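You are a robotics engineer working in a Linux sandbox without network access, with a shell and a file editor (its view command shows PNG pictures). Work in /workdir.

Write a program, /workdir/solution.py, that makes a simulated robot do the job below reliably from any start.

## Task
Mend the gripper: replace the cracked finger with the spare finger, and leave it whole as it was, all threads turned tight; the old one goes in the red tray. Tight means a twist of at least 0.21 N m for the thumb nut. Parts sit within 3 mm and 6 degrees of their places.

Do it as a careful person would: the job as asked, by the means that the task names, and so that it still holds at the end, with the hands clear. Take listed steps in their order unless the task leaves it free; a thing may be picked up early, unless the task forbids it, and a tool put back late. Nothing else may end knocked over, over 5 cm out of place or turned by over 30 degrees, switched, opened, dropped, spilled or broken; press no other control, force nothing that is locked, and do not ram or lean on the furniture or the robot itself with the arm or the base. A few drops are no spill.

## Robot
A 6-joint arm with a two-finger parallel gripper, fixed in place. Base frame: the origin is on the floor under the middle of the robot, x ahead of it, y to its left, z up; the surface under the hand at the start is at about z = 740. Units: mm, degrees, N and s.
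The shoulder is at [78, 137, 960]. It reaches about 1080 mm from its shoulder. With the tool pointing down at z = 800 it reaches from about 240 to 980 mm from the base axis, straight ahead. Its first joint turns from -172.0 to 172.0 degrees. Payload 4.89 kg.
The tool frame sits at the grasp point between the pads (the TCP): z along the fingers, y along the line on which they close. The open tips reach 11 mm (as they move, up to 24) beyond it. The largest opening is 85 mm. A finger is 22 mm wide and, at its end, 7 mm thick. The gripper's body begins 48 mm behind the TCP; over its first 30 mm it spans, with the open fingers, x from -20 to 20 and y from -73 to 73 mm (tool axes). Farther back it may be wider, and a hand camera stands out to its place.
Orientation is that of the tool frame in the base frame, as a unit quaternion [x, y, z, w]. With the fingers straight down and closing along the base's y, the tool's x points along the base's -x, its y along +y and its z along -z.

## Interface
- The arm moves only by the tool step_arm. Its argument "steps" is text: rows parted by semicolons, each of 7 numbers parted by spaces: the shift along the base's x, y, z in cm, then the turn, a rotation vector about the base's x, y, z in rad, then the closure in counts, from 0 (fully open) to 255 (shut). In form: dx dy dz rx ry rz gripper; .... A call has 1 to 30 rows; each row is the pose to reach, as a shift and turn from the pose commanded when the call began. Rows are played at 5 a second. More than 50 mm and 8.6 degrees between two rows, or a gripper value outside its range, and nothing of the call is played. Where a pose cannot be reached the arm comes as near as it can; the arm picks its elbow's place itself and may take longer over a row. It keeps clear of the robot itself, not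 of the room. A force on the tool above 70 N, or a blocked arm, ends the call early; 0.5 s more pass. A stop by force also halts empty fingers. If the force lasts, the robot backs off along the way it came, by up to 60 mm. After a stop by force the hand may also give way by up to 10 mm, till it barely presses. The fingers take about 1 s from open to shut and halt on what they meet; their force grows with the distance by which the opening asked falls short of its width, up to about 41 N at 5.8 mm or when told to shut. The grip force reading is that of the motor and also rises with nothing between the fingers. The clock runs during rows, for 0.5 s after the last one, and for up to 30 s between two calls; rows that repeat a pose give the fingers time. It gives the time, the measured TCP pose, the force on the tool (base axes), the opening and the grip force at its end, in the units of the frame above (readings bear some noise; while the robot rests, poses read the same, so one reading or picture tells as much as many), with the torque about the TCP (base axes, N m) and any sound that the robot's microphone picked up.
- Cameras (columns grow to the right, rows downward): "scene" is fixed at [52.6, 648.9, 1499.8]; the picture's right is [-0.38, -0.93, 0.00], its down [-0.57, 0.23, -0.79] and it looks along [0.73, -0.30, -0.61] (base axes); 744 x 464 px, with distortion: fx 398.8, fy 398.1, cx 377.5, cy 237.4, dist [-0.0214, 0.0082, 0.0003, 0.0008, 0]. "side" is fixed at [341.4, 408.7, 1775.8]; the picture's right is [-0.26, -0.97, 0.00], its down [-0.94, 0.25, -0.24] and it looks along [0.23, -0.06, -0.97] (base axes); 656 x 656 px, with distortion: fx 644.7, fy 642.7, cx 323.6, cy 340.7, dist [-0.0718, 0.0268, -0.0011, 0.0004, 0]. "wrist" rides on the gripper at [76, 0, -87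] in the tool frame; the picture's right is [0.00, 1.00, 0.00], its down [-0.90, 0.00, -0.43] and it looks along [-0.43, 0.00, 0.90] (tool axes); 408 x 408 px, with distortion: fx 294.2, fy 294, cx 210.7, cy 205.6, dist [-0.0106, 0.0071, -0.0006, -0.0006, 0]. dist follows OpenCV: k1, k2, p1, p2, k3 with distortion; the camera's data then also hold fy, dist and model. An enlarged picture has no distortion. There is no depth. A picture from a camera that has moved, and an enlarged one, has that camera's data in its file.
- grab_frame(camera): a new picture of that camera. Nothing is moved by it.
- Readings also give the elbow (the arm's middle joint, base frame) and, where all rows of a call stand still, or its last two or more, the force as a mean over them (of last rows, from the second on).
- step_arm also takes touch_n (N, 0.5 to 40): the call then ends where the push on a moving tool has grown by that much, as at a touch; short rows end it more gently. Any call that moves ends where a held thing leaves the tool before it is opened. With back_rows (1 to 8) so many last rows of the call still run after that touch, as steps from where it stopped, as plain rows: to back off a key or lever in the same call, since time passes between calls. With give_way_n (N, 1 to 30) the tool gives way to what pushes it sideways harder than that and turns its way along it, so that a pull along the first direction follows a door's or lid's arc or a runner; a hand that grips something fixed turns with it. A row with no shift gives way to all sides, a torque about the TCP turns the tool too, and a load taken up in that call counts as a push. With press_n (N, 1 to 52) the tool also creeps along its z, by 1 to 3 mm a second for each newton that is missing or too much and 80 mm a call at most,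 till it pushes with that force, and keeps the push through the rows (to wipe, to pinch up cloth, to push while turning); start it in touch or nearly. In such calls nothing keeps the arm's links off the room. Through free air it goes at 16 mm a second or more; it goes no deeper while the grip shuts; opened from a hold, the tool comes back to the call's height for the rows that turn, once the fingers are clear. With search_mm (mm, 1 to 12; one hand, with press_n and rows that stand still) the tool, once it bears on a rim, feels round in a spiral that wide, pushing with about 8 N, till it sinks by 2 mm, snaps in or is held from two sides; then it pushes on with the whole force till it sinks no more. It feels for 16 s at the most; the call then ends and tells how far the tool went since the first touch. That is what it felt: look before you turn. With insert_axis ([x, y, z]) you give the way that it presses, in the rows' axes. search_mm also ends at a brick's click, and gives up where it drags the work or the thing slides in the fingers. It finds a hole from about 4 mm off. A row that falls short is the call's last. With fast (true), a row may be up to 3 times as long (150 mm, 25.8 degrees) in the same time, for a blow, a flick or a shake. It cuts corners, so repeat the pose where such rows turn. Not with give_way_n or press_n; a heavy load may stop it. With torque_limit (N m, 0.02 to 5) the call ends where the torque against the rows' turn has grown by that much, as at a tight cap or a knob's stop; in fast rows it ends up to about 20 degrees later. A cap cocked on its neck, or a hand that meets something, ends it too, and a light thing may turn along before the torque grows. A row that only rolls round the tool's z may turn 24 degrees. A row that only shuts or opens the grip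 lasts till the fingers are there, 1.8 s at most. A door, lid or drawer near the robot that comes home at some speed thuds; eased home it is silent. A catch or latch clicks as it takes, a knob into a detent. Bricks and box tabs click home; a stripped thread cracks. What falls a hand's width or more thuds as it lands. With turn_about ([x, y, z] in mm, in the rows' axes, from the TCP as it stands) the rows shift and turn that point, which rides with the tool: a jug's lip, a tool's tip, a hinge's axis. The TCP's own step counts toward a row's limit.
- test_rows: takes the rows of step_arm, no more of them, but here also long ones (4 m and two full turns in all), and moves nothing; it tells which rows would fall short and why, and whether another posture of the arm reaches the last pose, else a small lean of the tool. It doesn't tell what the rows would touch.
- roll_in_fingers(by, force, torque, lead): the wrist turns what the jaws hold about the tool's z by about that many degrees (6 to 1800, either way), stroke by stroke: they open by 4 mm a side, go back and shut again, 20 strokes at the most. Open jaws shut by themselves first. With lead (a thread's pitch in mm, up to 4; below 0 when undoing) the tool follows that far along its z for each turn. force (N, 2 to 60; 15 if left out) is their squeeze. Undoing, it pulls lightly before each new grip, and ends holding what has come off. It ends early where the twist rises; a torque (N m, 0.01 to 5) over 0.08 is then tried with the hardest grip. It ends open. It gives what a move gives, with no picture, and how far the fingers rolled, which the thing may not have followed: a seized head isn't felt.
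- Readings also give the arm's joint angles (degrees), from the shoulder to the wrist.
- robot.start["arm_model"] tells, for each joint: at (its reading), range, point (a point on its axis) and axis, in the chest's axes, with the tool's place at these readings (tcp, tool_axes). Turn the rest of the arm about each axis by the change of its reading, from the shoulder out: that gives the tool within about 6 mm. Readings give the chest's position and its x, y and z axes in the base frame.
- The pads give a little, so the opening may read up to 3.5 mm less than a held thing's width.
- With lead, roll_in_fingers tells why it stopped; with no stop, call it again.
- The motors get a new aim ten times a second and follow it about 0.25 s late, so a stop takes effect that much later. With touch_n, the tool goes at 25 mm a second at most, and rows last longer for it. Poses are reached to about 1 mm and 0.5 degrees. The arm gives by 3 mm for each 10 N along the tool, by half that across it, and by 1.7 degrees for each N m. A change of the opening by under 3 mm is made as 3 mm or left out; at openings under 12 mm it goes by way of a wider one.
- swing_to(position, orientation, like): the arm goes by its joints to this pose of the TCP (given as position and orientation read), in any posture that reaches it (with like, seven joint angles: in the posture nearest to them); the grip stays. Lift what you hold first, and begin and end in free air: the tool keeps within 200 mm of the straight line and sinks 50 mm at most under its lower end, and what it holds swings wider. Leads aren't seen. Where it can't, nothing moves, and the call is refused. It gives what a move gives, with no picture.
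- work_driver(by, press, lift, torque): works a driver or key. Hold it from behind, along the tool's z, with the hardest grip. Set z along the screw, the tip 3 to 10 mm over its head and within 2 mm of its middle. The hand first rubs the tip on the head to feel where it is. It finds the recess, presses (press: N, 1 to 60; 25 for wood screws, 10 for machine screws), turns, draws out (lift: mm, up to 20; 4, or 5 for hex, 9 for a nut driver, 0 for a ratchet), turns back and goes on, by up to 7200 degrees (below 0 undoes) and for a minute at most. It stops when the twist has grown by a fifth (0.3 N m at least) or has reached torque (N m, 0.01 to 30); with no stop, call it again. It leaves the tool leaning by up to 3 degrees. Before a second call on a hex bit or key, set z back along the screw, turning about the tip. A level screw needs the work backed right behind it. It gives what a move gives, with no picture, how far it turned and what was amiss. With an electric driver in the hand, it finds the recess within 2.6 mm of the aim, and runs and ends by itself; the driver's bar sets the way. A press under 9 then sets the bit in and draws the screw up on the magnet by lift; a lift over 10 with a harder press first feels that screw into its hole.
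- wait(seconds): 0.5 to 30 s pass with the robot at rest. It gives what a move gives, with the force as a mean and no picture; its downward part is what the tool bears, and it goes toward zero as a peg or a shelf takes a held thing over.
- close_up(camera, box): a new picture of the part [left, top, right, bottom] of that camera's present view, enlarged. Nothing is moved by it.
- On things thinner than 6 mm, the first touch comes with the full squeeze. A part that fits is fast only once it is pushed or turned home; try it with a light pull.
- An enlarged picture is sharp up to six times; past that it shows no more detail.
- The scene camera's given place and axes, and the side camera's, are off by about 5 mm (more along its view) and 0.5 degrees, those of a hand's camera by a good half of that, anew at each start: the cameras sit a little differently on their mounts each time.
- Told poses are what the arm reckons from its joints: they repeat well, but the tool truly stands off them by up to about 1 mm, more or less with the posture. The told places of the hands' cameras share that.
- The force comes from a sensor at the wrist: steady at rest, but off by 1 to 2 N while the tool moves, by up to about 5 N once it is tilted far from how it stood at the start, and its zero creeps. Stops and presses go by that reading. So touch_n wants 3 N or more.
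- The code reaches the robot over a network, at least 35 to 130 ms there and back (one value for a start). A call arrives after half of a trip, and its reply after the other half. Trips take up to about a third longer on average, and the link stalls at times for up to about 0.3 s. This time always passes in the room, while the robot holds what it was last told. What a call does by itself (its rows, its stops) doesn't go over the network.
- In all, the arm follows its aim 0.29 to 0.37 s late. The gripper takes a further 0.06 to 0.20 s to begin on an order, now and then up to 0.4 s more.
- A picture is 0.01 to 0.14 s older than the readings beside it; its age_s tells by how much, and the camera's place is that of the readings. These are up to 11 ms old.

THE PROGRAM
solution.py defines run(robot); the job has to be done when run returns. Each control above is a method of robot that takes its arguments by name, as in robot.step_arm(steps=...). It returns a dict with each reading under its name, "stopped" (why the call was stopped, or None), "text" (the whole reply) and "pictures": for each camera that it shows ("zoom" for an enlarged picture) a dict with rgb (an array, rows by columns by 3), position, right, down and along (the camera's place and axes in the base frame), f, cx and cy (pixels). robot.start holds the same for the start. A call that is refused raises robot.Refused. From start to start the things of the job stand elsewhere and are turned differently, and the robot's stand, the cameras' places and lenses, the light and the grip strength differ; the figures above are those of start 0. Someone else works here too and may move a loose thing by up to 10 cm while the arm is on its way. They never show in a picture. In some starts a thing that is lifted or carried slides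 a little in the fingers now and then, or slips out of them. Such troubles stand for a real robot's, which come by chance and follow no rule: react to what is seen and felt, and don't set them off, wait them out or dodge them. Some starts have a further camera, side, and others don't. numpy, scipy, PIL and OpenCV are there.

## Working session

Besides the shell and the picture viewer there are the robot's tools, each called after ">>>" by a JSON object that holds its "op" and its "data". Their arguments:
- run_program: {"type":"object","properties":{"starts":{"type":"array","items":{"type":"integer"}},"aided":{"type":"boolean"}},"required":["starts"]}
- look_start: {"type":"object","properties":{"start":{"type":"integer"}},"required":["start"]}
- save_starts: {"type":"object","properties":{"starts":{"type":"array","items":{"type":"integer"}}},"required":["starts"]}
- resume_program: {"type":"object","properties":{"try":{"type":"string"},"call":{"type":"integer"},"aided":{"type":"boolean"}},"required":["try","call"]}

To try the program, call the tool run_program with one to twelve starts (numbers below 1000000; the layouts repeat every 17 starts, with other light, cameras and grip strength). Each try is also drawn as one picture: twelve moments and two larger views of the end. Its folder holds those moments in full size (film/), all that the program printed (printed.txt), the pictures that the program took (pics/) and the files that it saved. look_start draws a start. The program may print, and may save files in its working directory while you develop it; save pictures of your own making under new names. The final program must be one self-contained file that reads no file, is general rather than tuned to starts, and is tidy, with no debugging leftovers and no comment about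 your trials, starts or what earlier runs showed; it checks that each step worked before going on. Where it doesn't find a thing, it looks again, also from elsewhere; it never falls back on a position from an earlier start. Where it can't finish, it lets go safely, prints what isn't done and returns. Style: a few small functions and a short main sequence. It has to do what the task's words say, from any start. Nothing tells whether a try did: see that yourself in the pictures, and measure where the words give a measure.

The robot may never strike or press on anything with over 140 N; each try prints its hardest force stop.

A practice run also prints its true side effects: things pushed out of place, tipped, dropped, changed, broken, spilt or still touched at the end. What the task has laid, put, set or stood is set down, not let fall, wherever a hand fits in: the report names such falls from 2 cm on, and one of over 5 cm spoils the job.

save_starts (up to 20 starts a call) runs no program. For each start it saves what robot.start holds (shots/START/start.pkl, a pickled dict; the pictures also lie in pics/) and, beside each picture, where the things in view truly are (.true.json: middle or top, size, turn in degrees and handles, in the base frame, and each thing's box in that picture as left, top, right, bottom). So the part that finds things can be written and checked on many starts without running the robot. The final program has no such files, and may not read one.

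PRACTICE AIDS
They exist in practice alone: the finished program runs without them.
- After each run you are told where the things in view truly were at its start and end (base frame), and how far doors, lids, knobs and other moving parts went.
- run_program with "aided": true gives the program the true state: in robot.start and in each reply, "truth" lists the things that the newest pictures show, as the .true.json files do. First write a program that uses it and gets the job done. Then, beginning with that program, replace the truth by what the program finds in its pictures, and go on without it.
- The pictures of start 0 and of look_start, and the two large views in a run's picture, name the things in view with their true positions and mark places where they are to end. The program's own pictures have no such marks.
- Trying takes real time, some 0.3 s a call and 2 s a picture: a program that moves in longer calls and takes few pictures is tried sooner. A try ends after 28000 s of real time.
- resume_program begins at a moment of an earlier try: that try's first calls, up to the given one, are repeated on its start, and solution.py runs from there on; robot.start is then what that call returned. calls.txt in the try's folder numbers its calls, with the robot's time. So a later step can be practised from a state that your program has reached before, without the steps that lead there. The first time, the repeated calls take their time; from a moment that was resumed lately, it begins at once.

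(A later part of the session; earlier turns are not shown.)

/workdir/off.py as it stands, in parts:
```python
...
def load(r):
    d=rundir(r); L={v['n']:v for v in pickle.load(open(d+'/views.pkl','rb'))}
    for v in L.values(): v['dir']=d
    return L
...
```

```bash
cd /workdir && cat src/z_dev.py build.sh off.py refit.py sub.py; ls; ls runs 2>/dev/null | head -30
```

```text
# ---- development logger (not part of the final program)
import pickle as _pk, time as _tm, traceback as _tb, sys as _sys
np.set_printoptions(precision=2, suppress=True, linewidth=220)
_LOG = open('log.txt', 'w'); _VIEWS = []; _T0 = _tm.time(); _H = [None]; _CALLS = []; _REPLAY = None
def _log(*a):
    print(*a, file=_LOG); _LOG.flush()
def _p(T):
    return 'None' if T is None else '[%.2f %.2f %.2f | yaw %.2f zx %.2f zy %.2f]' % (*T[:3, 3], yaw_of(T), np.degrees(np.arcsin(T[0, 2])), np.degrees(np.arcsin(T[1, 2])))
def _who(n=2):
    f = _sys._getframe(n); names = []
    while f and len(names) < 3:
        if not f.f_code.co_name.startswith(('_', '<')): names.append(f.f_code.co_name)
        f = f.f_back
    return '/'.join(reversed(names))
class _Robot:
    def __init__(s, r): s.r = r; s.n = 0; s.Refused = r.Refused; s.truth = None; s.old = []; s.start = r.start
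    def replay(s, path, n):
        calls = _pk.load(open(path, 'rb')); s.start = calls[0]; s.old = calls[1:n + 1]
    def __getattr__(s, k):
        def _call(**kw):
            s.n += 1
            h = _H[0]
            if s.n <= len(s.old):
                ok, r = s.old[s.n - 1]; assert ok == k, (s.n, ok, k)
            else: r = getattr(s.r, k)(**kw)
            _CALLS.append((k, r))
            if k == 'step_arm':
                T = inv(h.origin) @ frame(r['position'], Rotation.from_quat(r['orientation']).as_rotvec(degrees=True))
                extra = [l for l in r['text'].split('\n') if any(w in l for w in ('sound', 'heard', 'short', 'thud', 'click'))]
                _log('%d t%.0f %s r%d %s %s F%s M%s w%.1f g%.0f %s %s' % (s.n, r['time_s'], _who(), kw['steps'].count(';') + 1, {a: b for a, b in kw.items() if a != 'steps'} or '', _p(T @ DOWN), r['ft_force'], r['moment'], r['gripper_width'], r['grasp_force'], 'STOP ' + str(r['stopped']) if r['stopped'] else '', extra or ''))
            elif 'pictures' in r:
                t = r.get('truth'); s.truth = t['things'] if isinstance(t, dict) else t
                pic = list(r['pictures'].values())[0]
                _VIEWS.append(dict(n=s.n, who=_who(), pic={a: b for a, b in pic.items() if a != 'rgb'}, origin=h.origin, mount=h.mount, tool=h.pose, width=h.reading['gripper_width'], truth=s.truth))
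                cv2.imwrite('x_%03d.png' % s.n, pic['rgb'][:, :, ::-1])
                _log('%d %s %s' % (s.n, k, _who()))
            return r
        return _call
_init = Hand.__init__
def _hand_init(s, robot):
    _H[0] = s; _init(s, robot)
Hand.__init__ = _hand_init
def _truth(name, near):
    h = _H[0]; out = []
    for t in h.robot.truth or []:
        if t['name'] == name:
            c = apply(inv(h.origin), t['centre']); out.append((norm(c - near), 'truth centre %s yaw %.0f tilt %s z %s' % (c, wrap(t['yaw'] - yaw_of(h.origin)), t['tilt'], np.subtract(t['foot_top_z'], TABLE))))
    return min(out)[1] if out else ''
_best_fit = best_fit
def best_fit(part, guesses, view, slack, *a, **k):
    t = _tm.time(); pose = _best_fit(part, guesses, view, slack, *a, **k)
    _VIEWS[-1].setdefault('fits', []).append(dict(part=part.name, guesses=guesses, slack=slack, pose=pose))
    _log('    fit %s %s agree %.2f (%.1fs) %s' % (part.name, _p(pose), view.agreement(part.shape, part.tone, guesses[0] if pose is None else pose), _tm.time() - t, _truth(part.name, guesses[0][:3, 3])))
    return pose
def _traced(name):
    f = globals()[name]
    def _g(*a, **k):
        _log('>> %s %s real %.0f' % (name, [x.name if hasattr(x, 'name') else _p(x) if np.shape(x) == (4, 4) else '' for x in a[1:]], _tm.time() - _T0))
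        r = f(*a, **k)
        _log('<< %s %s' % (name, _p(r @ DOWN if name == 'in_hand' else r) if isinstance(r, np.ndarray) and r.shape == (4, 4) else r))
        if name == 'calibrate': _log('   origin', _p(_H[0].origin), 'mount', _H[0].mount[:3, 3], turn_of(_H[0].mount))
        return r
    globals()[name] = _g
for _n in 'find_rail calibrate parking_places tray_place search grasp pick in_hand set_down unscrew screw_on'.split():
    if _n in globals(): _traced(_n)
_run = run
def run(robot):
    r = _Robot(robot)
    if _REPLAY: r.replay(*_REPLAY)
    try: _run(r)
    except Exception: _log(_tb.format_exc()); print(_tb.format_exc()[-200:])
    finally:
        _pk.dump(_VIEWS, open('views.pkl', 'wb')); _pk.dump([r.start] + _CALLS, open('calls.pkl', 'wb')); print('calls', r.n, 'sim', _H[0].reading['time_s'], 'real %.0f' % (_tm.time() - _T0))
#!/bin/sh
cd /workdir
cat src/a_geometry.py src/b_vision.py src/c_hand.py src/d_job.py > core.py
if [ "$1" = final ]; then cp core.py solution.py; else cat core.py src/z_dev.py > solution.py; fi
python -m py_compile solution.py && wc -l solution.py
from core import *
import pickle,sys,time,glob
np.set_printoptions(precision=2,suppress=True,linewidth=200)
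PARTS={p.name:p for p in (NUT,PLATE,SPARE,CRACKED)}
def pp(T): return 'None' if T is None else '[%.2f %.2f %.2f | yaw %.2f zx %.2f zy %.2f]' % (*T[:3, 3], yaw_of(T), np.degrees(np.arcsin(T[0, 2])), np.degrees(np.arcsin(T[1, 2])))
def rundir(r): return glob.glob('runs/%03d_start%s'%(int(str(r).split(':')[0]),(str(r)+':*').split(':')[1]))[0]
def load(r):
    d=rundir(r); L={v['n']:v for v in pickle.load(open(d+'/views.pkl','rb'))}
    for v in L.values(): v['dir']=d
    return L
def view(v,mount=None,origin=None):
    pic=dict(v['pic'],rgb=cv2.imread(v['dir']+'/x_%03d.png'%v['n'])[:,:,::-1].copy())
    o=v['origin'] if origin is None else origin
    V=View(pic,inv(o)@v['origin']@v['tool']@(v['mount'] if mount is None else mount),inv(o)@v['origin']@v['tool'],v['width']); V.rgb=pic['rgb']; return V
def draw(V,part,pose,label='',size=612):
    k=size/V.rgb.shape[0]; im=cv2.resize(V.rgb[:,:,::-1],(size,size),interpolation=cv2.INTER_CUBIC)
    if pose is not None:
        pts,found,_,ok=V.match(part.shape,part.tone,pose,3,True)
        for u in V.pixels(apply(pose,pts)): cv2.circle(im,tuple((((u+.5)*k-.5)*8).astype(int)),8,(0,0,255),-1,cv2.LINE_AA,3)
    cv2.putText(im,label,(5,18),0,0.55,(0,255,255),2); return im
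def sheet(ims,cols,path='v/a.png'):
    ims=list(ims)
    while len(ims)%cols: ims.append(ims[0]*0)
    cv2.imwrite(path,np.vstack([np.hstack(ims[i:i+cols]) for i in range(0,len(ims),cols)]))
if __name__=='__main__':
    L=load(sys.argv[1]); size=int(sys.argv[2]); cols=int(sys.argv[3]); ims=[]
    for n in ([int(a) for a in sys.argv[4:]] or L):
        v=L[n]; V=view(v); f=v.get('fits',[None])[-1]
        ims.append(draw(V,f and PARTS[f['part']],f and (f['pose'] if f['pose'] is not None else f['guesses'][0]),'%d %s%s'%(n,v['who'].split('/')[0],' FAIL' if f and f['pose'] is None else ''),size))
    sheet(ims,cols)
from off import *
for r in sys.argv[1:]:
  L=load(r)
  for n,v in L.items():
    for f in v.get('fits',[]):
        V=view(v); part=PARTS[f['part']]; t=time.time(); p=best_fit(part,f['guesses'],V,f['slack'])
        print(r,n,v['who'].split('/')[0],part.name,pp(p),'%.2f'%V.agreement(part.shape,part.tone,f['guesses'][0] if p is None else p),'held',pp(None if p is None else inv(V.tool)@p@DOWN) if 'in_hand' in v['who'] else '', '%.1fs'%(time.time()-t))
def sub(path,*pairs):
    s=open(path).read()
    for a,b in pairs:
        assert s.count(a)==1,(path,s.count(a),a)
        s=s.replace(a,b)
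    open(path,'w').write(s)
__pycache__
ana0.py
ana1.py
ana2.py
ana3.py
build.sh
core.py
e1.py
g1.py
g2.py
geo0.py
lib0.py
mk.py
mont.py
off.py
pics
refit.py
runs
shots
solution.py
src
start0
sub.py
t1.py
t2.py
t3.py
t4.py
t5.py
v
vis.py
002_start0
003_start0
004_start0
005_start0
006_start0
007_start0
008_start0
011_start2
012_start1
012_start3
012_start5
```

```bash
cd /workdir && ls runs/012_start3 | head -20; cut -c1-230 runs/012_start3/log.txt | sed -n 1,140p
```

```text
calls.pkl
calls.txt
film
film.png
log.txt
pics
printed.txt
solution.py
views.pkl
x_002.png
x_003.png
x_005.png
x_007.png
x_010.png
x_012.png
x_015.png
x_017.png
x_019.png
x_021.png
x_023.png
>> find_rail [] real 0
1 t4 find_rail/swing/move r8  [579.30 447.60 349.40 | yaw -1.95 zx -0.11 zy 0.12] F[0.0, 0.1, 0.0] M[-0.03, -0.01, 0.01] w85.1 g0  
2 grab_frame run/find_rail/look
<< find_rail 65
>> calibrate [] real 6
3 grab_frame run/calibrate/look
4 t8 calibrate/travel/move r14  [179.23 0.25 205.70 | yaw 89.77 zx -0.23 zy 0.12] F[-0.2, 0.3, 0.5] M[-0.06, -0.03, 0.01] w85.1 g0  
5 close_up run/calibrate/look
6 t12 calibrate/travel/move r16  [175.83 1.65 151.20 | yaw -0.16 zx -0.24 zy -0.08] F[-0.3, -0.1, 0.4] M[0.01, -0.04, 0.02] w85.1 g0  
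7 close_up run/calibrate/look
8 t17 calibrate/travel/move r20  [176.83 0.65 150.60 | yaw 148.92 zx -0.04 zy -0.16] F[0.1, 0.1, 0.3] M[-0.03, 0.01, 0.02] w85.1 g0  
9 t19 calibrate/travel/move r7  [176.63 0.55 150.60 | yaw -179.84 zx -0.08 zy -0.08] F[0.2, 0.4, 0.4] M[-0.06, 0.01, 0.01] w85.1 g0  
10 close_up run/calibrate/look
11 t24 calibrate/travel/move r18  [-182.37 -2.15 150.80 | yaw -179.84 zx -0.08 zy -0.08] F[-0.3, 0.2, 0.0] M[-0.03, -0.04, 0.02] w85.1 g0  
12 close_up run/calibrate/look
13 t29 calibrate/travel/move r20  [-182.17 -1.35 150.50 | yaw 31.18 zx -0.00 zy -0.00] F[-0.5, -0.1, 0.2] M[0.01, -0.08, 0.03] w85.1 g0  
14 t31 calibrate/travel/move r7  [-182.27 -1.35 150.80 | yaw 0.00 zx -0.00 zy -0.00] F[0.1, 0.1, 0.0] M[-0.02, -0.01, 0.01] w85.1 g0  
15 close_up run/calibrate/look
16 t35 calibrate/travel/move r16  [-182.47 -0.75 206.00 | yaw 90.11 zx 0.23 zy -0.11] F[-0.2, -0.2, -0.2] M[0.01, -0.04, 0.02] w85.1 g0  
17 close_up run/calibrate/look
<< calibrate None
   origin [639.90 450.00 740.00 | yaw -89.98 zx 0.00 zy 0.00] mount [ 80.34   1.71 -89.98] [-20.28 -19.89  88.2 ]
>> parking_places [] real 30
18 t39 survey/travel/move r16  [-190.47 -199.63 269.70 | yaw 0.14 zx 0.24 zy 0.08] F[-0.2, 0.2, -0.2] M[-0.03, -0.04, 0.02] w85.1 g0  
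19 grab_frame parking_places/survey/look
20 t44 survey/travel/move r18  [-0.08 -230.80 270.10 | yaw 89.98 zx 0.23 zy -0.23] F[0.0, 0.6, 0.2] M[-0.09, 0.0, 0.01] w85.1 g0  
21 grab_frame parking_places/survey/look
22 t48 survey/travel/move r18  [190.23 -200.17 269.90 | yaw -179.86 zx -0.00 zy 0.00] F[-0.1, 0.3, 0.1] M[-0.05, -0.01, 0.03] w85.1 g0  
23 grab_frame parking_places/survey/look
<< parking_places [array([   0., -250.,    0.]), array([-100., -120.,    0.]), array([ 100., -120.,    0.])]
>> unscrew ['[-178.00 0.00 66.00 | yaw 180.00 zx 0.00 zy 0.00]'] real 40
24 t50 move_part/unscrew/move r1  [190.23 -200.17 269.90 | yaw -179.86 zx -0.00 zy 0.00] F[0.1, 0.4, 0.3] M[-0.07, 0.02, 0.03] w40.3 g0  
25 t54 unscrew/travel/move r19  [-177.80 -0.14 150.60 | yaw -179.86 zx -0.00 zy 0.00] F[-0.6, 0.2, 0.2] M[-0.04, -0.08, 0.03] w40.3 g0  
26 close_up unscrew/measure/look
    fit thumb nut [-178.01 0.18 66.00 | yaw 180.00 zx 0.00 zy 0.00] agree 0.89 (0.0s) truth centre [-178.      0.16   75.  ] yaw -0 tilt 0 z [66. 84.]
>> grasp ['thumb nut', '[-178.01 0.18 66.00 | yaw 180.00 zx 0.00 zy 0.00]'] real 44
27 t56 grasp/align/move r3  [-178.90 0.36 121.70 | yaw -179.86 zx -0.00 zy 0.00] F[-0.2, 0.3, 0.1] M[-0.04, -0.03, 0.02] w40.3 g0  
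28 t57 grasp/align/move r2  [-177.80 0.46 120.20 | yaw 179.57 zx -0.00 zy 0.00] F[-0.2, 0.4, 0.6] M[-0.06, -0.03, 0.03] w40.3 g0  
29 t59 unscrew/grasp/move r6 {'touch_n': 8} [-177.70 0.06 92.40 | yaw 179.57 zx -0.00 zy 0.00] F[-0.2, 0.3, 0.1] M[-0.06, -0.02, 0.02] w40.3 g0  
30 t60 unscrew/grasp/move r2  [-177.70 0.06 92.50 | yaw 179.57 zx -0.00 zy 0.00] F[-0.2, -0.3, 0.7] M[0.02, 0.0, 0.02] w30.0 g42  
<< grasp None
31 t65 move_part/unscrew/move r13  [-177.90 0.36 92.90 | yaw -124.32 zx 0.07 zy 0.22] F[0.7, 0.6, -6.5] M[-0.01, -0.04, 0.03] w29.3 g41  
32 t70 move_part/unscrew/move r15  [-177.80 0.46 92.90 | yaw -124.32 zx 0.14 zy 0.08] F[0.6, 0.5, -4.8] M[-0.04, -0.04, 0.01] w28.1 g43  
33 t76 move_part/unscrew/move r15  [-178.10 0.16 93.80 | yaw -124.46 zx 0.14 zy 0.08] F[0.9, 0.6, -6.6] M[0.02, -0.04, 0.02] w30.0 g44  
34 t81 move_part/unscrew/move r15  [-178.00 0.26 94.70 | yaw -124.46 zx -0.22 zy 0.07] F[0.4, 0.4, -4.8] M[0.04, -0.07, 0.02] w27.7 g36  
35 t86 move_part/unscrew/move r15  [-178.00 0.26 94.70 | yaw -124.21 zx -0.22 zy 0.07] F[1.2, 0.9, -6.7] M[-0.04, -0.06, 0.0] w30.0 g43  
36 t92 move_part/unscrew/move r15  [-178.00 0.26 95.10 | yaw -124.21 zx -0.22 zy 0.07] F[0.6, 1.0, -6.8] M[-0.05, -0.04, -0.01] w27.7 g36  
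37 t97 move_part/unscrew/move r15  [-178.00 0.06 95.80 | yaw -124.46 zx 0.03 zy 0.11] F[1.7, 4.3, -5.2] M[0.08, -0.01, -0.02] w30.0 g42  
38 t102 move_part/unscrew/move r15  [-177.90 0.26 95.40 | yaw -124.32 zx 0.07 zy 0.22] F[0.2, 0.5, -4.9] M[-0.03, -0.08, 0.01] w27.7 g35  
39 t108 move_part/unscrew/move r15  [-177.90 0.26 96.30 | yaw -123.99 zx -0.11 zy 0.03] F[0.9, 0.4, -6.7] M[0.05, -0.04, 0.0] w30.0 g43  
40 t113 move_part/unscrew/move r15  [-178.30 0.16 96.80 | yaw -124.10 zx -0.08 zy 0.14] F[0.5, 0.3, -6.9] M[0.06, -0.08, 0.02] w28.1 g36  
41 t118 move_part/unscrew/move r15  [-178.10 0.06 97.20 | yaw -124.32 zx 0.07 zy 0.22] F[2.3, 4.3, -5.4] M[0.02, 0.05, -0.01] w30.0 g42  
42 t123 move_part/unscrew/move r15  [-178.00 0.36 97.40 | yaw -124.32 zx -0.22 zy 0.07] F[1.0, 0.9, -6.8] M[-0.02, 0.01, 0.0] w27.7 g36  
43 t128 move_part/unscrew/move r15  [-178.10 0.16 97.50 | yaw -124.46 zx -0.22 zy 0.07] F[0.6, 0.7, -6.8] M[-0.01, -0.03, 0.0] w30.0 g44  
44 t134 move_part/unscrew/move r15  [-178.10 0.36 98.30 | yaw -124.32 zx -0.11 zy 0.03] F[0.5, 0.6, -7.0] M[0.01, -0.05, 0.03] w27.7 g36  
45 t139 move_part/unscrew/move r15  [-177.80 0.36 99.10 | yaw -124.32 zx -0.11 zy 0.03] F[0.8, 0.3, -6.5] M[0.04, -0.01, -0.01] w30.0 g43  
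46 t144 move_part/unscrew/move r15  [-177.90 0.26 99.30 | yaw -124.10 zx 0.11 zy -0.03] F[1.4, 4.7, -5.7] M[-0.05, -0.09, 0.01] w27.7 g36  
47 t149 move_part/unscrew/move r15  [-177.90 0.26 99.30 | yaw -124.35 zx 0.03 zy 0.11] F[0.2, 0.5, -6.5] M[0.0, -0.09, 0.02] w30.0 g43  
48 t154 move_part/unscrew/move r15  [-177.80 0.26 100.00 | yaw -124.32 zx 0.25 zy 0.04] F[1.7, 3.9, -5.3] M[0.02, -0.05, 0.0] w27.7 g36  
49 t160 move_part/unscrew/move r15  [-177.90 0.26 100.10 | yaw -124.57 zx 0.03 zy 0.11] F[0.4, 0.6, -6.9] M[0.01, -0.06, 0.02] w30.0 g43  
50 t165 move_part/unscrew/move r15  [-177.70 0.06 103.50 | yaw -124.21 zx 0.07 zy 0.22] F[-0.1, 0.4, -0.4] M[-0.06, -0.03, 0.02] w27.7 g36  
51 t166 move_part/unscrew/move r4 {'touch_n': 8} [-177.60 -0.14 115.90 | yaw -124.21 zx 0.07 zy 0.22] F[-0.1, -0.1, -1.0] M[0.03, 0.0, 0.02] w27.7 g36  
<< unscrew None
>> set_down ['thumb nut', '[-100.00 -120.00 0.00 | yaw 180.00 zx 0.00 zy 0.00]', '', ''] real 188
52 t170 carry/travel/move r15  [-99.64 -120.16 150.60 | yaw 179.90 zx -0.24 zy 0.08] F[0.0, 0.3, -0.9] M[-0.05, 0.02, 0.03] w27.7 g36  
>> in_hand ['thumb nut'] real 195
53 close_up in_hand/measure/look
    fit thumb nut [-99.82 -120.18 122.86 | yaw 179.90 zx -0.22 zy 0.08] agree 0.94 (0.0s) truth centre [-100.04 -119.86  132.  ] yaw 22 tilt 0 z [123. 142.]
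<< in_hand [-0.30 -0.02 27.74 | yaw -0.00 zx -0.02 zy 0.00]
54 t172 move_part/set_down/move r6  [-99.04 -120.26 45.20 | yaw 179.90 zx -0.24 zy 0.08] F[0.1, 0.3, -0.6] M[-0.05, 0.0, 0.04] w27.7 g36  
>> in_hand ['thumb nut'] real 201
55 close_up in_hand/measure/look
    fit thumb nut [-99.21 -120.27 17.48 | yaw 179.90 zx -0.19 zy 0.08] agree 0.94 (0.0s) truth centre [ -99.04 -119.86   27.  ] yaw 22 tilt 0 z [18. 36.]
<< in_hand [-0.28 -0.03 27.72 | yaw -0.00 zx -0.06 zy -0.00]
56 t173 set_down/align/move r2  [-99.54 -119.56 38.40 | yaw 179.90 zx 0.24 zy 0.08] F[-0.1, 0.3, -0.4] M[-0.03, -0.01, 0.04] w27.7 g36  
57 t174 set_down/align/move r2  [-100.64 -120.06 37.00 | yaw 179.82 zx -0.24 zy -0.40] F[0.2, 0.1, -0.4] M[-0.02, 0.04, 0.04] w27.7 g36  
58 t176 move_part/set_down/move r7 {'touch_n': 5} [-100.04 -119.96 27.10 | yaw 179.82 zx -0.24 zy -0.40] F[0.8, -0.3, 0.4] M[0.0, 0.09, 0.04] w27.7 g36 STOP stopped in row 7: the force on the tool changed by as much as was asked; 
>> in_hand ['thumb nut'] real 209
59 close_up in_hand/measure/look
    fit thumb nut [-100.11 -119.75 -0.54 | yaw 179.82 zx -0.28 zy -0.39] agree 0.91 (0.0s) truth centre [-100.04 -119.86    9.  ] yaw 22 tilt 1 z [ 0. 18.]
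<< in_hand [-0.19 -0.02 27.64 | yaw -0.00 zx 0.03 zy 0.01]
<< set_down None
60 t178 run/release/move r6  [-99.94 -120.46 71.90 | yaw 179.82 zx -0.24 zy -0.40] F[0.2, -0.2, -0.4] M[0.02, 0.02, 0.02] w46.0 g0  
>> unscrew ['[178.00 0.00 66.00 | yaw 180.00 zx 0.00 zy 0.00]'] real 212
61 t180 move_part/unscrew/move r1  [-100.04 -120.56 72.10 | yaw 179.98 zx -0.16 zy -0.32] F[-0.3, -0.1, -0.2] M[0.0, -0.04, 0.03] w39.9 g0  
62 t184 unscrew/travel/move r17  [178.40 -0.67 151.30 | yaw 179.98 zx 0.00 zy 0.16] F[-0.5, 0.0, 0.0] M[0.0, -0.05, 0.02] w39.9 g0  
63 close_up unscrew/measure/look
    fit thumb nut [178.03 0.06 66.00 | yaw 180.00 zx 0.00 zy 0.00] agree 0.91 (0.0s) truth centre [178.     0.04  75.  ] yaw -0 tilt 0 z [66. 84.]
>> grasp ['thumb nut', '[178.03 0.06 66.00 | yaw 180.00 zx 0.00 zy 0.00]'] real 218
64 t185 grasp/align/move r4  [177.40 -0.06 120.20 | yaw 179.98 zx 0.00 zy 0.16] F[0.2, -0.4, 0.3] M[0.04, 0.04, 0.04] w39.9 g0  
65 t186 grasp/align/move r2  [178.30 0.23 121.60 | yaw 179.98 zx 0.00 zy 0.16] F[-0.1, 0.2, 0.4] M[-0.03, -0.01, 0.03] w39.9 g0  
66 t188 unscrew/grasp/move r6 {'touch_n': 8} [178.40 0.53 93.20 | yaw 179.98 zx 0.00 zy 0.16] F[-0.3, 0.3, 0.1] M[-0.03, -0.04, 0.04] w39.9 g0  
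67 t190 unscrew/grasp/move r2  [178.50 0.03 93.20 | yaw 179.98 zx 0.16 zy -0.16] F[-2.0, -0.7, 1.0] M[0.02, 0.03, 0.05] w30.0 g43  
<< grasp None
68 t194 move_part/unscrew/move r13  [178.10 -0.16 93.40 | yaw -123.99 zx 0.33 zy -0.10] F[0.1, -0.1, -5.7] M[-0.06, -0.07, 0.04] w29.3 g42  
69 t200 move_part/unscrew/move r15  [177.90 -0.36 93.40 | yaw -123.99 zx 0.07 zy 0.22] F[-1.7, 3.1, -6.0] M[0.02, -0.07, 0.0] w27.7 g43  
70 t205 move_part/unscrew/move r15  [178.00 0.04 95.10 | yaw -123.85 zx 0.18 zy 0.19] F[0.4, 0.2, -5.4] M[-0.03, -0.02, 0.05] w30.0 g44  
71 t210 move_part/unscrew/move r15  [178.10 0.04 95.00 | yaw -123.96 zx 0.25 zy 0.04] F[0.6, 0.1, -8.1] M[-0.03, -0.1, 0.06] w27.7 g35  
72 t216 move_part/unscrew/move r15  [178.10 0.04 95.80 | yaw -123.63 zx 0.25 zy 0.04] F[0.4, -0.4, -8.0] M[0.06, -0.08, 0.03] w30.0 g43  
73 t221 move_part/unscrew/move r15  [178.00 0.24 96.40 | yaw -123.99 zx 0.36 zy 0.01] F[0.9, 0.2, -7.2] M[-0.03, -0.02, 0.03] w27.7 g35  
74 t226 move_part/unscrew/move r15  [177.60 -0.06 96.60 | yaw -124.10 zx 0.18 zy 0.19] F[-0.9, 3.1, -6.1] M[0.01, -0.01, -0.01] w30.0 g43  
75 t232 move_part/unscrew/move r15  [177.80 -0.06 97.30 | yaw -123.63 zx 0.21 zy 0.30] F[-1.8, 3.6, -3.7] M[-0.03, -0.07, 0.01] w27.7 g35  
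76 t237 move_part/unscrew/move r15  [178.00 0.14 97.20 | yaw -123.63 zx 0.29 zy 0.15] F[1.0, 0.1, -8.0] M[0.01, -0.01, 0.02] w30.0 g44  
77 t242 move_part/unscrew/move r15  [177.90 0.04 97.80 | yaw -123.85 zx 0.29 zy 0.15] F[0.5, -0.2, -5.1] M[0.01, -0.02, 0.03] w27.7 g35  
78 t248 move_part/unscrew/move r15  [177.70 -0.16 98.00 | yaw -124.10 zx 0.18 zy 0.19] F[-0.8, 3.2, -6.5] M[-0.02, -0.07, 0.0] w30.0 g43  
79 t253 move_part/unscrew/move r15  [177.70 -0.26 98.80 | yaw -123.74 zx 0.18 zy 0.19] F[-2.2, 0.6, -3.3] M[0.02, 0.11, 0.01] w27.7 g35  
80 t258 move_part/unscrew/move r15  [177.70 -0.26 98.90 | yaw -123.63 zx 0.21 zy 0.30] F[-1.1, 4.0, -5.3] M[-0.14, 0.1, 0.0] w30.0 g43  
81 t264 move_part/unscrew/move r15  [177.90 -0.16 99.70 | yaw -123.74 zx 0.21 zy 0.30] F[-0.9, 3.9, -3.4] M[-0.16, 0.15, -0.01] w27.7 g36  
82 t269 move_part/unscrew/move r15  [178.00 0.14 99.60 | yaw -123.74 zx 0.21 zy 0.30] F[-1.4, 3.3, -6.1] M[0.01, -0.05, 0.0] w30.0 g44  
83 t274 move_part/unscrew/move r15  [177.80 0.04 100.20 | yaw -123.96 zx -0.08 zy 0.14] F[1.2, 0.1, -7.5] M[0.04, -0.07, 0.04] w27.7 g36  
84 t280 move_part/unscrew/move r15  [177.70 -0.26 99.90 | yaw -123.74 zx 0.21 zy 0.30] F[-0.7, 2.9, -6.1] M[0.05, -0.05, 0.0] w30.0 g42  
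85 t285 move_part/unscrew/move r15  [177.70 -0.26 100.60 | yaw -123.99 zx 0.21 zy 0.30] F[-1.2, 3.9, -5.9] M[-0.05, -0.12, 0.0] w27.7 g36  
86 t290 move_part/unscrew/move r15  [178.00 -0.46 101.70 | yaw -123.85 zx 0.14 zy 0.08] F[-2.0, 3.3, -3.4] M[-0.07, -0.01, 0.0] w30.0 g43  
87 t295 move_part/unscrew/move r15  [178.10 -0.16 104.30 | yaw -123.74 zx 0.07 zy 0.22] F[-0.3, 0.2, -0.5] M[-0.05, -0.04, 0.02] w27.7 g36  
88 t297 move_part/unscrew/move r4 {'touch_n': 8} [178.00 0.94 116.80 | yaw -123.85 zx 0.07 zy 0.22] F[0.1, -0.1, -0.9] M[-0.01, 0.02, 0.03] w27.7 g36  
<< unscrew None
>> set_down ['thumb nut', '[100.00 -120.00 0.00 | yaw 180.00 zx 0.00 zy 0.00]', '', ''] real 354
89 t300 carry/travel/move r15  [100.66 -120.04 151.60 | yaw -179.94 zx 0.00 zy -0.16] F[0.5, -0.3, -0.6] M[0.03, 0.08, 0.03] w27.7 g36  
>> in_hand ['thumb nut'] real 358
90 close_up in_hand/measure/look
    fit thumb nut [100.88 -119.91 122.99 | yaw -179.94 zx -0.02 zy -0.15] agree 0.91 (0.0s) truth centre [ 100.96 -119.94  133.  ] yaw 22 tilt 0 z [124. 142.]
<< in_hand [0.22 -0.04 28.61 | yaw -0.00 zx 0.02 zy 0.01]
91 t302 move_part/set_down/move r6  [100.26 -120.34 46.90 | yaw -179.94 zx 0.00 zy -0.16] F[-0.1, 0.4, -0.8] M[-0.06, 0.0, 0.04] w27.7 g35  
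>> in_hand ['thumb nut'] real 362
92 close_up in_hand/measure/look
    fit thumb nut [100.51 -120.21 18.32 | yaw -179.94 zx -0.03 zy -0.15] agree 0.92 (0.0s) truth centre [ 100.96 -119.94   28.  ] yaw 22 tilt 0 z [19. 37.]
<< in_hand [0.25 -0.04 28.58 | yaw -0.00 zx 0.03 zy 0.02]
93 t304 set_down/align/move r2  [99.36 -119.14 38.90 | yaw -179.94 zx 0.00 zy -0.16] F[-0.2, 0.6, -0.2] M[-0.09, -0.02, 0.04] w27.7 g35  
94 t305 set_down/align/move r2  [99.06 -120.14 38.70 | yaw -179.86 zx -0.00 zy 0.32] F[-0.2, 0.2, -0.3] M[-0.04, -0.02, 0.03] w27.7 g36  
95 t306 move_part/set_down/move r7 {'touch_n': 5} [99.96 -120.04 27.90 | yaw -179.86 zx -0.08 zy 0.24] F[0.3, 0.3, 1.0] M[-0.07, 0.08, 0.03] w27.7 g36 STOP stopped in row 7: the force on the tool changed by as much as was asked; t
>> in_hand ['thumb nut'] real 369
96 close_up in_hand/measure/look
    fit thumb nut [100.33 -120.13 -0.62 | yaw -179.86 zx -0.22 zy 0.26] agree 0.89 (0.0s) truth centre [  99.96 -119.94    9.  ] yaw 22 tilt 0 z [ 0. 18.]
<< in_hand [0.33 -0.03 28.52 | yaw -0.00 zx 0.14 zy 0.02]
<< set_down None
97 t309 run/release/move r6  [99.86 -120.34 72.90 | yaw -179.86 zx -0.00 zy 0.32] F[0.0, 0.1, 0.2] M[-0.03, 0.02, 0.02] w45.2 g0  
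98 t310 run/run/move r1  [99.86 -120.24 72.90 | yaw -179.86 zx -0.00 zy 0.32] F[0.1, 0.4, 0.1] M[-0.06, 0.03, 0.02] w66.1 g0  
99 t313 run/travel/move r13  [0.40 -0.50 152.00 | yaw -179.94 zx 0.24 zy -0.08] F[0.2, -0.1, 0.0] M[-0.01, 0.05, 0.04] w66.1 g0  
>> grasp ['keeper plate', '[0.00 0.00 62.00 | yaw 180.00 zx 0.00 zy 0.00]'] real 375
100 t314 grasp/align/move r2  [-0.50 0.30 141.30 | yaw -179.94 zx 0.24 zy -0.08] F[0.3, -0.3, 0.1] M[0.02, 0.03, 0.04] w66.1 g0  
```

View /workdir/start0/pics/000_scene.png

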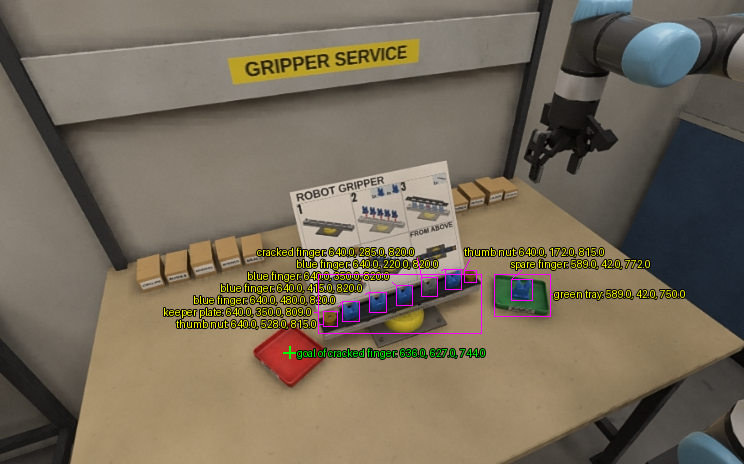

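```bash
cd /workdir && cut -c1-200 runs/012_start3/log.txt | sed -n '141,$p' | grep -v "close_up\|grab_frame\|>> in_hand" | cut -c1-190
```

```text
101 t316 grasp/align/move r2  [0.00 0.20 141.30 | yaw 179.66 zx -0.16 zy 0.32] F[0.1, 0.3, 0.3] M[-0.06, 0.02, 0.03] w66.1 g0  
102 t319 move_part/grasp/move r12 {'touch_n': 8} [0.10 -0.00 86.60 | yaw 179.58 zx -0.24 zy 0.41] F[-0.6, 0.0, 0.4] M[-0.03, -0.07, 0.04] w66.1 g0  
103 t320 move_part/grasp/move r2  [0.10 -0.10 86.80 | yaw 179.58 zx -0.24 zy 0.41] F[-0.2, -0.2, 0.4] M[0.32, -0.01, 0.1] w47.9 g40  
<< grasp None
>> set_down ['keeper plate', '[0.00 -250.00 0.00 | yaw 180.00 zx 0.00 zy 0.00]', '', ''] real 381
104 t323 carry/travel/move r12  [0.11 -250.10 148.50 | yaw 179.58 zx -0.24 zy 0.41] F[0.2, 0.1, -2.0] M[-0.03, 0.03, 0.03] w47.9 g41  
    fit keeper plate [-0.04 -250.11 123.30 | yaw 179.91 zx -0.02 zy 0.36] agree 0.95 (0.1s) truth centre [  -0.09 -249.9   131.  ] yaw -0 tilt 0 z [124. 138.]
<< in_hand [-0.26 -0.17 25.20 | yaw -0.33 zx -0.22 zy -0.04]
106 t325 move_part/set_down/move r6  [0.31 -250.10 43.60 | yaw 179.58 zx -0.24 zy 0.41] F[-0.2, -0.1, -1.4] M[0.0, -0.01, 0.04] w47.9 g41  
    fit keeper plate [0.27 -250.12 18.58 | yaw 179.93 zx -0.14 zy 0.39] agree 0.88 (0.1s) truth centre [  -0.09 -249.9    26.  ] yaw -0 tilt 0 z [19. 33.]
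<< in_hand [-0.15 -0.16 25.02 | yaw -0.35 zx -0.10 zy -0.02]
108 t326 set_down/align/move r2  [0.31 -250.10 34.80 | yaw 179.57 zx -0.24 zy -0.08] F[-0.2, 0.3, -2.0] M[-0.07, -0.02, 0.05] w47.9 g40  
109 t328 set_down/align/move r2  [0.31 -250.10 34.80 | yaw 179.57 zx -0.24 zy -0.08] F[-0.3, 0.0, -1.6] M[-0.02, -0.03, 0.04] w47.9 g41  
110 t330 move_part/set_down/move r7 {'touch_n': 5} [0.21 -250.40 24.80 | yaw 179.57 zx -0.24 zy -0.08] F[0.2, 0.2, -1.6] M[-0.05, 0.04, 0.05] w47.9 g41 STOP stopped in row 7: the force on th
    fit keeper plate [0.10 -250.18 -0.28 | yaw 179.87 zx -0.17 zy -0.10] agree 0.95 (0.1s) truth centre [  -0.09 -249.9     7.  ] yaw -0 tilt 0 z [ 0. 15.]
<< in_hand [-0.22 -0.18 25.08 | yaw -0.30 zx -0.07 zy -0.02]
<< set_down None
112 t332 run/release/move r6  [0.21 -250.40 70.10 | yaw 179.57 zx -0.24 zy -0.08] F[0.1, 0.3, -0.2] M[-0.05, 0.03, 0.02] w65.4 g0  
>> tray_place [] real 395
113 t338 survey/travel/move r23  [-214.93 -100.92 248.20 | yaw 31.02 zx 2.23 zy -0.47] F[-0.1, -0.4, 0.1] M[0.04, -0.01, 0.02] w65.4 g0  
114 t340 survey/travel/move r9  [-260.60 0.29 269.60 | yaw 0.50 zx 7.75 zy -8.75] F[-0.1, 0.3, -0.2] M[-0.06, -0.01, 0.03] w65.4 g0  
<< tray_place [-264.00 -28.00 4.00 | yaw 120.00 zx 0.00 zy 0.00]
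116 t342 run/run/move r1  [-260.60 0.29 269.60 | yaw 0.50 zx 7.75 zy -8.75] F[0.2, 0.1, -0.2] M[-0.04, 0.02, 0.04] w35.3 g0  
117 t348 run/travel/move r23  [11.08 -69.60 171.40 | yaw 150.15 zx -0.17 zy 1.89] F[0.0, 0.4, 0.9] M[-0.07, 0.01, 0.03] w35.3 g0  
118 t350 run/travel/move r9  [64.70 0.38 151.90 | yaw 179.98 zx 0.08 zy 0.08] F[0.4, -0.3, 0.2] M[0.01, 0.05, 0.04] w35.3 g0  
>> grasp ['cracked finger', '[65.00 0.00 52.00 | yaw 180.00 zx 0.00 zy 0.00]'] real 407
119 t351 grasp/align/move r2  [64.70 -0.02 146.40 | yaw 179.98 zx 0.08 zy 0.08] F[0.4, 0.0, 0.4] M[-0.03, 0.05, 0.03] w35.3 g0  
120 t352 grasp/align/move r2  [64.80 -0.02 145.30 | yaw 179.98 zx 0.08 zy 0.08] F[0.2, -0.3, 0.7] M[0.03, 0.03, 0.03] w35.3 g0  
121 t355 move_part/grasp/move r12 {'touch_n': 8} [65.40 0.08 90.00 | yaw 179.98 zx 0.08 zy 0.08] F[0.1, 0.4, 0.5] M[-0.07, 0.02, 0.04] w35.3 g0  
122 t357 move_part/grasp/move r2  [65.40 0.08 90.00 | yaw 179.98 zx 0.08 zy 0.08] F[0.1, 0.1, 0.5] M[-0.03, 0.02, 0.04] w14.1 g35  
<< grasp None
>> set_down ['cracked finger', '[-264.00 -28.00 4.00 | yaw 120.00 zx 0.00 zy 0.00]', '', ''] real 412
123 t362 carry/travel/move r20  [-263.01 -28.20 163.10 | yaw 120.00 zx 1.03 zy -1.62] F[-0.1, 0.5, -0.3] M[-0.1, -0.01, 0.02] w14.1 g35  
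    fit cracked finger [-264.74 -25.30 123.92 | yaw 120.08 zx 2.49 zy -4.36] agree 0.72 (0.4s) truth centre [-264.01  -27.8   153.  ] yaw -60 tilt 2 z [124. 181.]
<< in_hand [-2.07 -0.01 39.27 | yaw -0.09 zx -3.11 zy -0.10]
125 t364 move_part/set_down/move r6  [-263.91 -28.40 61.10 | yaw 120.11 zx -0.73 zy 1.82] F[-0.2, 0.3, 0.7] M[-0.06, -0.02, 0.04] w14.1 g36  
    fit cracked finger [-264.40 -27.97 22.02 | yaw 120.19 zx 0.87 zy -1.15] agree 0.78 (0.4s) truth centre [-264.01  -27.8    51.  ] yaw -60 tilt 2 z [22. 79.]
<< in_hand [-1.95 0.01 39.04 | yaw -0.09 zx -3.37 zy -0.11]
127 t366 set_down/align/move r2  [-264.01 -27.50 52.70 | yaw 120.14 zx -1.32 zy 2.26] F[-0.5, 0.1, 0.1] M[-0.03, -0.07, 0.04] w14.1 g35  
128 t366 set_down/align/move r2  [-264.11 -27.70 53.80 | yaw 119.53 zx -0.72 zy 2.30] F[0.4, -0.1, -0.2] M[0.0, 0.06, 0.03] w14.1 g35  
129 t369 move_part/set_down/move r7 {'touch_n': 5} [-264.11 -27.70 42.90 | yaw 119.53 zx -0.69 zy 2.19] F[-0.5, 0.3, 1.2] M[-0.03, -0.08, 0.05] w14.1 g36 STOP stopped in row 7: the force on 
    fit cracked finger [-264.59 -27.57 4.42 | yaw 119.59 zx 1.23 zy -1.62] agree 0.78 (0.4s) truth centre [-264.01  -27.8    33.  ] yaw -60 tilt 3 z [ 4. 62.]
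<< in_hand [-1.86 0.03 38.44 | yaw -0.10 zx -4.26 zy -0.20]
<< set_down None
131 t371 run/release/move r6  [-264.11 -27.70 87.40 | yaw 119.53 zx -0.69 zy 2.19] F[-0.3, 0.0, 0.3] M[-0.02, -0.03, 0.03] w36.1 g0  
>> search ['spare finger', ''] real 434
132 t377 survey/travel/move r26  [300.00 0.19 269.60 | yaw -179.94 zx -0.24 zy 0.08] F[-0.3, 0.1, 0.4] M[-0.04, -0.04, 0.03] w36.1 g0  
    fit spare finger [213.84 -70.98 2.75 | yaw 172.09 zx 0.00 zy 0.00] agree 0.89 (0.0s) truth centre [214.98 -70.98  32.  ] yaw -8 tilt 0 z [ 4. 60.]
<< search [213.84 -70.98 2.75 | yaw 172.09 zx 0.00 zy 0.00]
>> pick ['spare finger', '[213.84 -70.98 2.75 | yaw 172.09 zx 0.00 zy 0.00]', ''] real 439
135 t379 move_part/pick/move r1  [300.00 0.19 269.60 | yaw -179.94 zx -0.24 zy 0.08] F[0.0, 0.0, 0.5] M[-0.02, 0.0, 0.03] w36.1 g0  
136 t382 pick/travel/move r13  [213.68 -71.08 102.60 | yaw 172.11 zx 0.01 zy 0.16] F[0.2, -0.4, 0.6] M[0.04, 0.03, 0.04] w36.1 g0  
    fit spare finger [214.43 -70.45 3.59 | yaw 172.17 zx 0.00 zy 0.00] agree 0.95 (0.0s) truth centre [214.98 -70.98  32.  ] yaw -8 tilt 0 z [ 4. 60.]
>> grasp ['spare finger', '[214.43 -70.45 3.59 | yaw 172.17 zx 0.00 zy 0.00]'] real 443
138 t383 grasp/align/move r2  [214.68 -69.68 97.50 | yaw 172.11 zx 0.01 zy 0.16] F[0.5, 0.3, 0.8] M[-0.06, 0.08, 0.03] w36.1 g0  
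139 t384 grasp/align/move r2  [214.78 -70.98 97.80 | yaw 172.11 zx 0.06 zy -0.25] F[0.0, 0.0, 0.6] M[-0.03, 0.02, 0.03] w36.1 g0  
140 t387 pick/grasp/move r12 {'touch_n': 8} [214.48 -70.88 42.80 | yaw 172.11 zx 0.06 zy -0.25] F[0.3, -0.2, 0.4] M[0.0, 0.05, 0.04] w36.1 g0  
141 t389 pick/grasp/move r2  [214.48 -70.88 42.90 | yaw 172.11 zx 0.06 zy -0.25] F[0.1, 0.0, 0.7] M[-0.02, 0.04, 0.04] w14.1 g39  
<< grasp None
<< pick None
>> set_down ['spare finger', '[65.00 0.00 52.00 | yaw 180.00 zx 0.00 zy 0.00]', '', ''] real 448
142 t393 carry/travel/move r15  [64.80 -0.52 163.10 | yaw 179.98 zx -0.32 zy -0.16] F[-0.4, -0.2, 0.2] M[0.0, -0.04, 0.04] w14.1 g40  
    fit spare finger [64.02 -0.35 122.25 | yaw 179.77 zx -0.67 zy 0.01] agree 0.74 (0.4s) truth centre [ 65.     0.08 152.  ] yaw -0 tilt 0 z [124. 180.]
<< in_hand [-1.01 -0.06 40.84 | yaw 0.20 zx 0.34 zy 0.17]
144 t394 move_part/set_down/move r3  [66.30 -0.62 116.90 | yaw -179.53 zx 0.16 zy -0.49] F[0.3, 0.2, 0.3] M[-0.06, 0.05, 0.04] w14.1 g39  
    fit spare finger [65.29 -0.23 76.13 | yaw -179.64 zx -0.24 zy -0.39] agree 0.72 (0.2s) truth centre [ 66.     0.08 106.  ] yaw -0 tilt 0 z [ 78. 134.]
<< in_hand [-0.89 -0.06 40.77 | yaw 0.11 zx 0.40 zy 0.10]
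146 t396 set_down/align/move r2  [66.10 -0.42 109.10 | yaw 179.98 zx 0.16 zy -0.00] F[0.0, -0.1, 0.6] M[-0.01, 0.0, 0.05] w14.1 g39  
147 t397 set_down/align/move r2  [66.10 0.28 108.80 | yaw 179.98 zx 0.65 zy -0.00] F[0.2, 0.1, 0.4] M[-0.04, 0.03, 0.04] w14.1 g40  
148 t399 move_part/set_down/move r9 {'touch_n': 8} [65.80 0.18 91.20 | yaw 179.98 zx 0.65 zy -0.00] F[0.1, 0.2, 1.2] M[-0.08, -0.01, 0.04] w14.1 g39 STOP stopped in row 9: the force on the t
    fit spare finger [66.98 0.26 50.14 | yaw 179.78 zx -2.30 zy 0.09] agree 0.60 (0.4s) truth centre [66.    0.08 80.  ] yaw -0 tilt 1 z [ 52. 108.]
<< in_hand [1.64 -0.09 41.04 | yaw 0.20 zx 2.95 zy 0.09]
<< set_down None
150 t402 run/release/move r6  [66.10 -0.02 135.80 | yaw 179.98 zx 0.65 zy -0.00] F[0.0, 0.2, 0.0] M[-0.05, 0.02, 0.03] w36.1 g0  
>> pick ['keeper plate', '[0.00 -250.00 0.00 | yaw 180.00 zx 0.00 zy 0.00]', ''] real 468
151 t403 move_part/pick/move r1  [66.00 -0.02 135.80 | yaw 179.98 zx 0.65 zy -0.00] F[-0.1, -0.2, 0.4] M[-0.01, 0.0, 0.02] w66.1 g0  
152 t407 pick/travel/move r14  [0.31 -250.50 99.90 | yaw 179.90 zx 0.16 zy -0.32] F[0.2, 0.1, 0.6] M[-0.04, 0.03, 0.05] w66.1 g0  
    fit keeper plate [0.19 -250.06 0.12 | yaw 179.84 zx 0.00 zy 0.00] agree 0.96 (0.1s) truth centre [  -0.09 -249.9     7.  ] yaw -0 tilt 0 z [ 0. 14.]
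>> grasp ['keeper plate', '[0.19 -250.06 0.12 | yaw 179.84 zx 0.00 zy 0.00]'] real 473
154 t408 grasp/align/move r3  [0.41 -249.70 79.40 | yaw 179.90 zx 0.08 zy 0.24] F[0.2, -0.3, 0.6] M[0.01, 0.03, 0.05] w66.1 g0  
155 t409 grasp/align/move r2  [0.31 -249.70 79.40 | yaw 179.82 zx -0.40 zy 0.24] F[-0.3, 0.2, 0.8] M[-0.07, -0.05, 0.05] w66.1 g0  
156 t412 pick/grasp/move r12 {'touch_n': 8} [-0.09 -250.20 24.60 | yaw 179.82 zx -0.40 zy 0.24] F[-0.2, 0.0, 0.2] M[-0.02, -0.02, 0.05] w66.1 g0  
157 t414 pick/grasp/move r2  [-0.19 -250.30 24.70 | yaw 179.82 zx -0.40 zy 0.24] F[-0.4, 0.4, 0.5] M[-0.06, -0.03, 0.05] w47.9 g41  
<< grasp None
<< pick None
>> set_down ['keeper plate', '[0.00 0.00 62.00 | yaw 180.00 zx 0.00 zy 0.00]', '', ''] real 480
158 t418 carry/travel/move r14  [-0.10 -0.10 148.20 | yaw 179.82 zx -0.16 zy 0.00] F[-0.1, -0.2, -1.5] M[0.01, -0.01, 0.04] w47.9 g42  
    fit keeper plate [-0.20 -0.01 122.79 | yaw 179.80 zx 0.27 zy -0.05] agree 0.85 (0.1s) truth centre [  0.    0.1 130. ] yaw -0 tilt 0 z [123. 138.]
<< in_hand [-0.18 -0.09 25.41 | yaw 0.02 zx -0.43 zy -0.05]
160 t418 move_part/set_down/move r1  [-0.10 -0.20 147.80 | yaw 179.82 zx -0.65 zy 0.00] F[-0.1, 0.1, -1.7] M[-0.03, -0.01, 0.05] w47.9 g41  
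    fit keeper plate [0.01 -0.12 122.39 | yaw 179.80 zx -0.19 zy -0.05] agree 0.87 (0.1s) truth centre [  0.    0.1 130. ] yaw -0 tilt 0 z [121. 138.]
<< in_hand [-0.18 -0.08 25.41 | yaw 0.01 zx -0.45 zy -0.05]
162 t420 set_down/align/move r2  [-0.20 -0.10 138.60 | yaw -179.62 zx -0.65 zy -0.00] F[0.3, 0.4, -1.3] M[-0.08, 0.05, 0.03] w47.9 g41  
163 t421 set_down/align/move r2  [-0.10 -0.00 139.70 | yaw 179.82 zx -0.16 zy 0.00] F[0.1, 0.1, -1.6] M[-0.04, 0.02, 0.03] w47.9 g41  
164 t426 move_part/set_down/move r24 {'touch_n': 10} [0.10 0.30 86.80 | yaw 179.82 zx -0.32 zy 0.00] F[-0.2, 0.3, 0.4] M[-0.09, -0.01, 0.05] w47.9 g41 STOP stopped in row 24: the force on th
    fit keeper plate [-9.99 0.36 61.96 | yaw 179.87 zx 0.33 zy 0.01] agree 0.61 (1.1s) truth centre [ 0.   0.1 69. ] yaw -0 tilt 0 z [62. 76.]
<< in_hand [-10.24 -0.03 24.78 | yaw -0.05 zx -0.65 zy 0.01]
<< set_down None
166 t430 run/release/move r6  [-0.10 0.20 131.90 | yaw 179.82 zx -0.32 zy 0.00] F[-0.1, 0.0, 0.1] M[-0.03, 0.0, 0.03] w65.4 g0  
>> pick ['thumb nut', '[-100.00 -120.00 0.00 | yaw 180.00 zx 0.00 zy 0.00]', ''] real 510
167 t431 move_part/pick/move r1  [-0.10 0.20 131.90 | yaw 179.82 zx -0.32 zy 0.00] F[0.0, 0.0, 0.0] M[-0.03, 0.01, 0.02] w45.2 g0  
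168 t434 pick/travel/move r12  [-100.24 -120.26 99.50 | yaw -179.62 zx -0.00 zy 0.00] F[0.3, -0.3, 0.5] M[0.01, 0.05, 0.05] w45.2 g0  
    fit thumb nut [-100.25 -120.20 -0.61 | yaw -178.17 zx 0.00 zy 0.00] agree 0.93 (0.0s) truth centre [-100.04 -119.86    9.  ] yaw 21 tilt 0 z [ 0. 18.]
>> grasp ['thumb nut', '[-100.25 -120.20 -0.61 | yaw -178.17 zx 0.00 zy 0.00]'] real 515
170 t436 grasp/align/move r5  [-100.04 -120.26 54.50 | yaw -178.40 zx -0.08 zy 0.08] F[-0.4, 0.3, 0.0] M[-0.06, -0.06, 0.04] w45.2 g0  
171 t437 grasp/align/move r2  [-100.04 -120.26 54.70 | yaw -178.40 zx -0.08 zy 0.08] F[-0.1, 0.3, 0.1] M[-0.06, 0.0, 0.04] w45.2 g0  
172 t439 pick/grasp/move r6 {'touch_n': 8} [-100.04 -120.16 26.30 | yaw -178.40 zx -0.08 zy 0.08] F[0.1, 0.3, 0.3] M[-0.08, 0.04, 0.05] w45.2 g0  
173 t441 pick/grasp/move r2  [-99.94 -120.06 26.50 | yaw -177.91 zx -0.08 zy 0.08] F[0.1, 0.0, 1.2] M[-0.04, -0.01, 0.05] w27.7 g37  
<< grasp None
<< pick None
>> set_down ['thumb nut', '[-178.00 0.00 73.80 | yaw 180.00 zx 0.00 zy 0.00]', '', ''] real 520
174 t443 carry/travel/move r13  [-168.33 -75.94 151.40 | yaw -179.53 zx 0.08 zy 0.08] F[0.1, 0.1, 0.6] M[-0.03, 0.02, 0.03] w18.2 g0 STOP stopped in row 8: the held thing left the tool; the 
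Traceback (most recent call last):
  File "solution.py", line 868, in run
    try: _run(r)
         ~~~~^^^
  File "solution.py", line 793, in run
    move_part(hand, NUT, lambda: pick(hand, NUT, rest, 0), seat @ at(z=THREAD), 13)
    ~~~~~~~~~^^^^^^^^^^^^^^^^^^^^^^^^^^^^^^^^^^^^^^^^^^^^^^^^^^^^^^^^^^^^^^^^^^^^^^
  File "solution.py", line 714, in move_part
    return set_down(hand, part, goal, hover, force)
  File "solution.py", line 857, in _g
    r = f(*a, **k)
  File "solution.py", line 692, in set_down
    held = carry(hand, part, goal)
  File "solution.py", line 684, in carry
    held = in_hand(hand, part)
  File "solution.py", line 857, in _g
    r = f(*a, **k)
  File "solution.py", line 674, in in_hand
    raise Lost(f"the {part.name} is not in the fingers")
<run_path>.Lost: the thumb nut is not in the fingers
```

```bash
cd /workdir && grep -n -B6 -A3 "left the tool\|thud" runs/012_start1/log.txt | cut -c1-420; python - <<'E'
import pickle
c=pickle.load(open('runs/012_start3/calls.pkl','rb'))
for k,r in c[1:]:
    if r.get('stopped') and 'left' in str(r['stopped']): print(r['text'][:900])
E
```

```text
244-155 t422 grasp/align/move r2  [-0.43 -248.94 80.70 | yaw 0.15 zx -0.00 zy -0.00] F[-0.1, -0.8, 0.7] M[0.12, -0.01, 0.01] w65.9 g0  
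245-156 t425 pick/grasp/move r12 {'touch_n': 8} [-0.13 -248.44 25.50 | yaw 0.15 zx -0.00 zy -0.00] F[-0.7, 0.1, 0.4] M[-0.01, -0.09, 0.02] w65.9 g0  
246-157 t427 pick/grasp/move r2  [-0.13 -248.44 25.50 | yaw 0.15 zx -0.00 zy -0.00] F[-1.3, 0.4, 0.6] M[-0.09, -0.18, 0.08] w48.1 g42  
247-<< grasp None
248-<< pick None
249->> set_down ['keeper plate', '[0.00 0.00 62.00 | yaw 0.00 zx 0.00 zy 0.00]', '', ''] real 479
250:158 t429 carry/travel/move r14  [-0.91 -137.14 148.10 | yaw 0.07 zx -0.16 zy 0.32] F[-1.1, 0.1, 0.1] M[-0.03, -0.18, 0.01] w38.0 g0 STOP stopped in row 8: the held thing left the tool; the commanded pose is now the measured one ['heard: thud']
251->> in_hand ['keeper plate'] real 484
252-Traceback (most recent call last):
253-  File "solution.py", line 868, in run
time_s: 443.0
position: [563.9, 618.3, 891.4]
orientation: [0.71, -0.704, -0.001, 0.0]
ft_force: [0.1, 0.1, 0.6]
moment: [-0.03, 0.02, 0.03]
gripper_width: 18.2
grasp_force: 0.0
joint angles: [41.1, 47.2, 0.0, 59.9, 107.1, 89.8, -49.4]
elbow: [290.1, 210.0, 1248.8]
joints allow a turn about the tool's z of: [220.0, -120.0]
chest position: [0.1, -0.0, 960.1]
chest axes: [[1.0, 0.0, 0.0], [0.0, 1.0, 0.0], [0.0, 0.0, 1.0]]
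heard: thud
stopped in row 8: the held thing left the tool; the commanded pose is now the measured one
```

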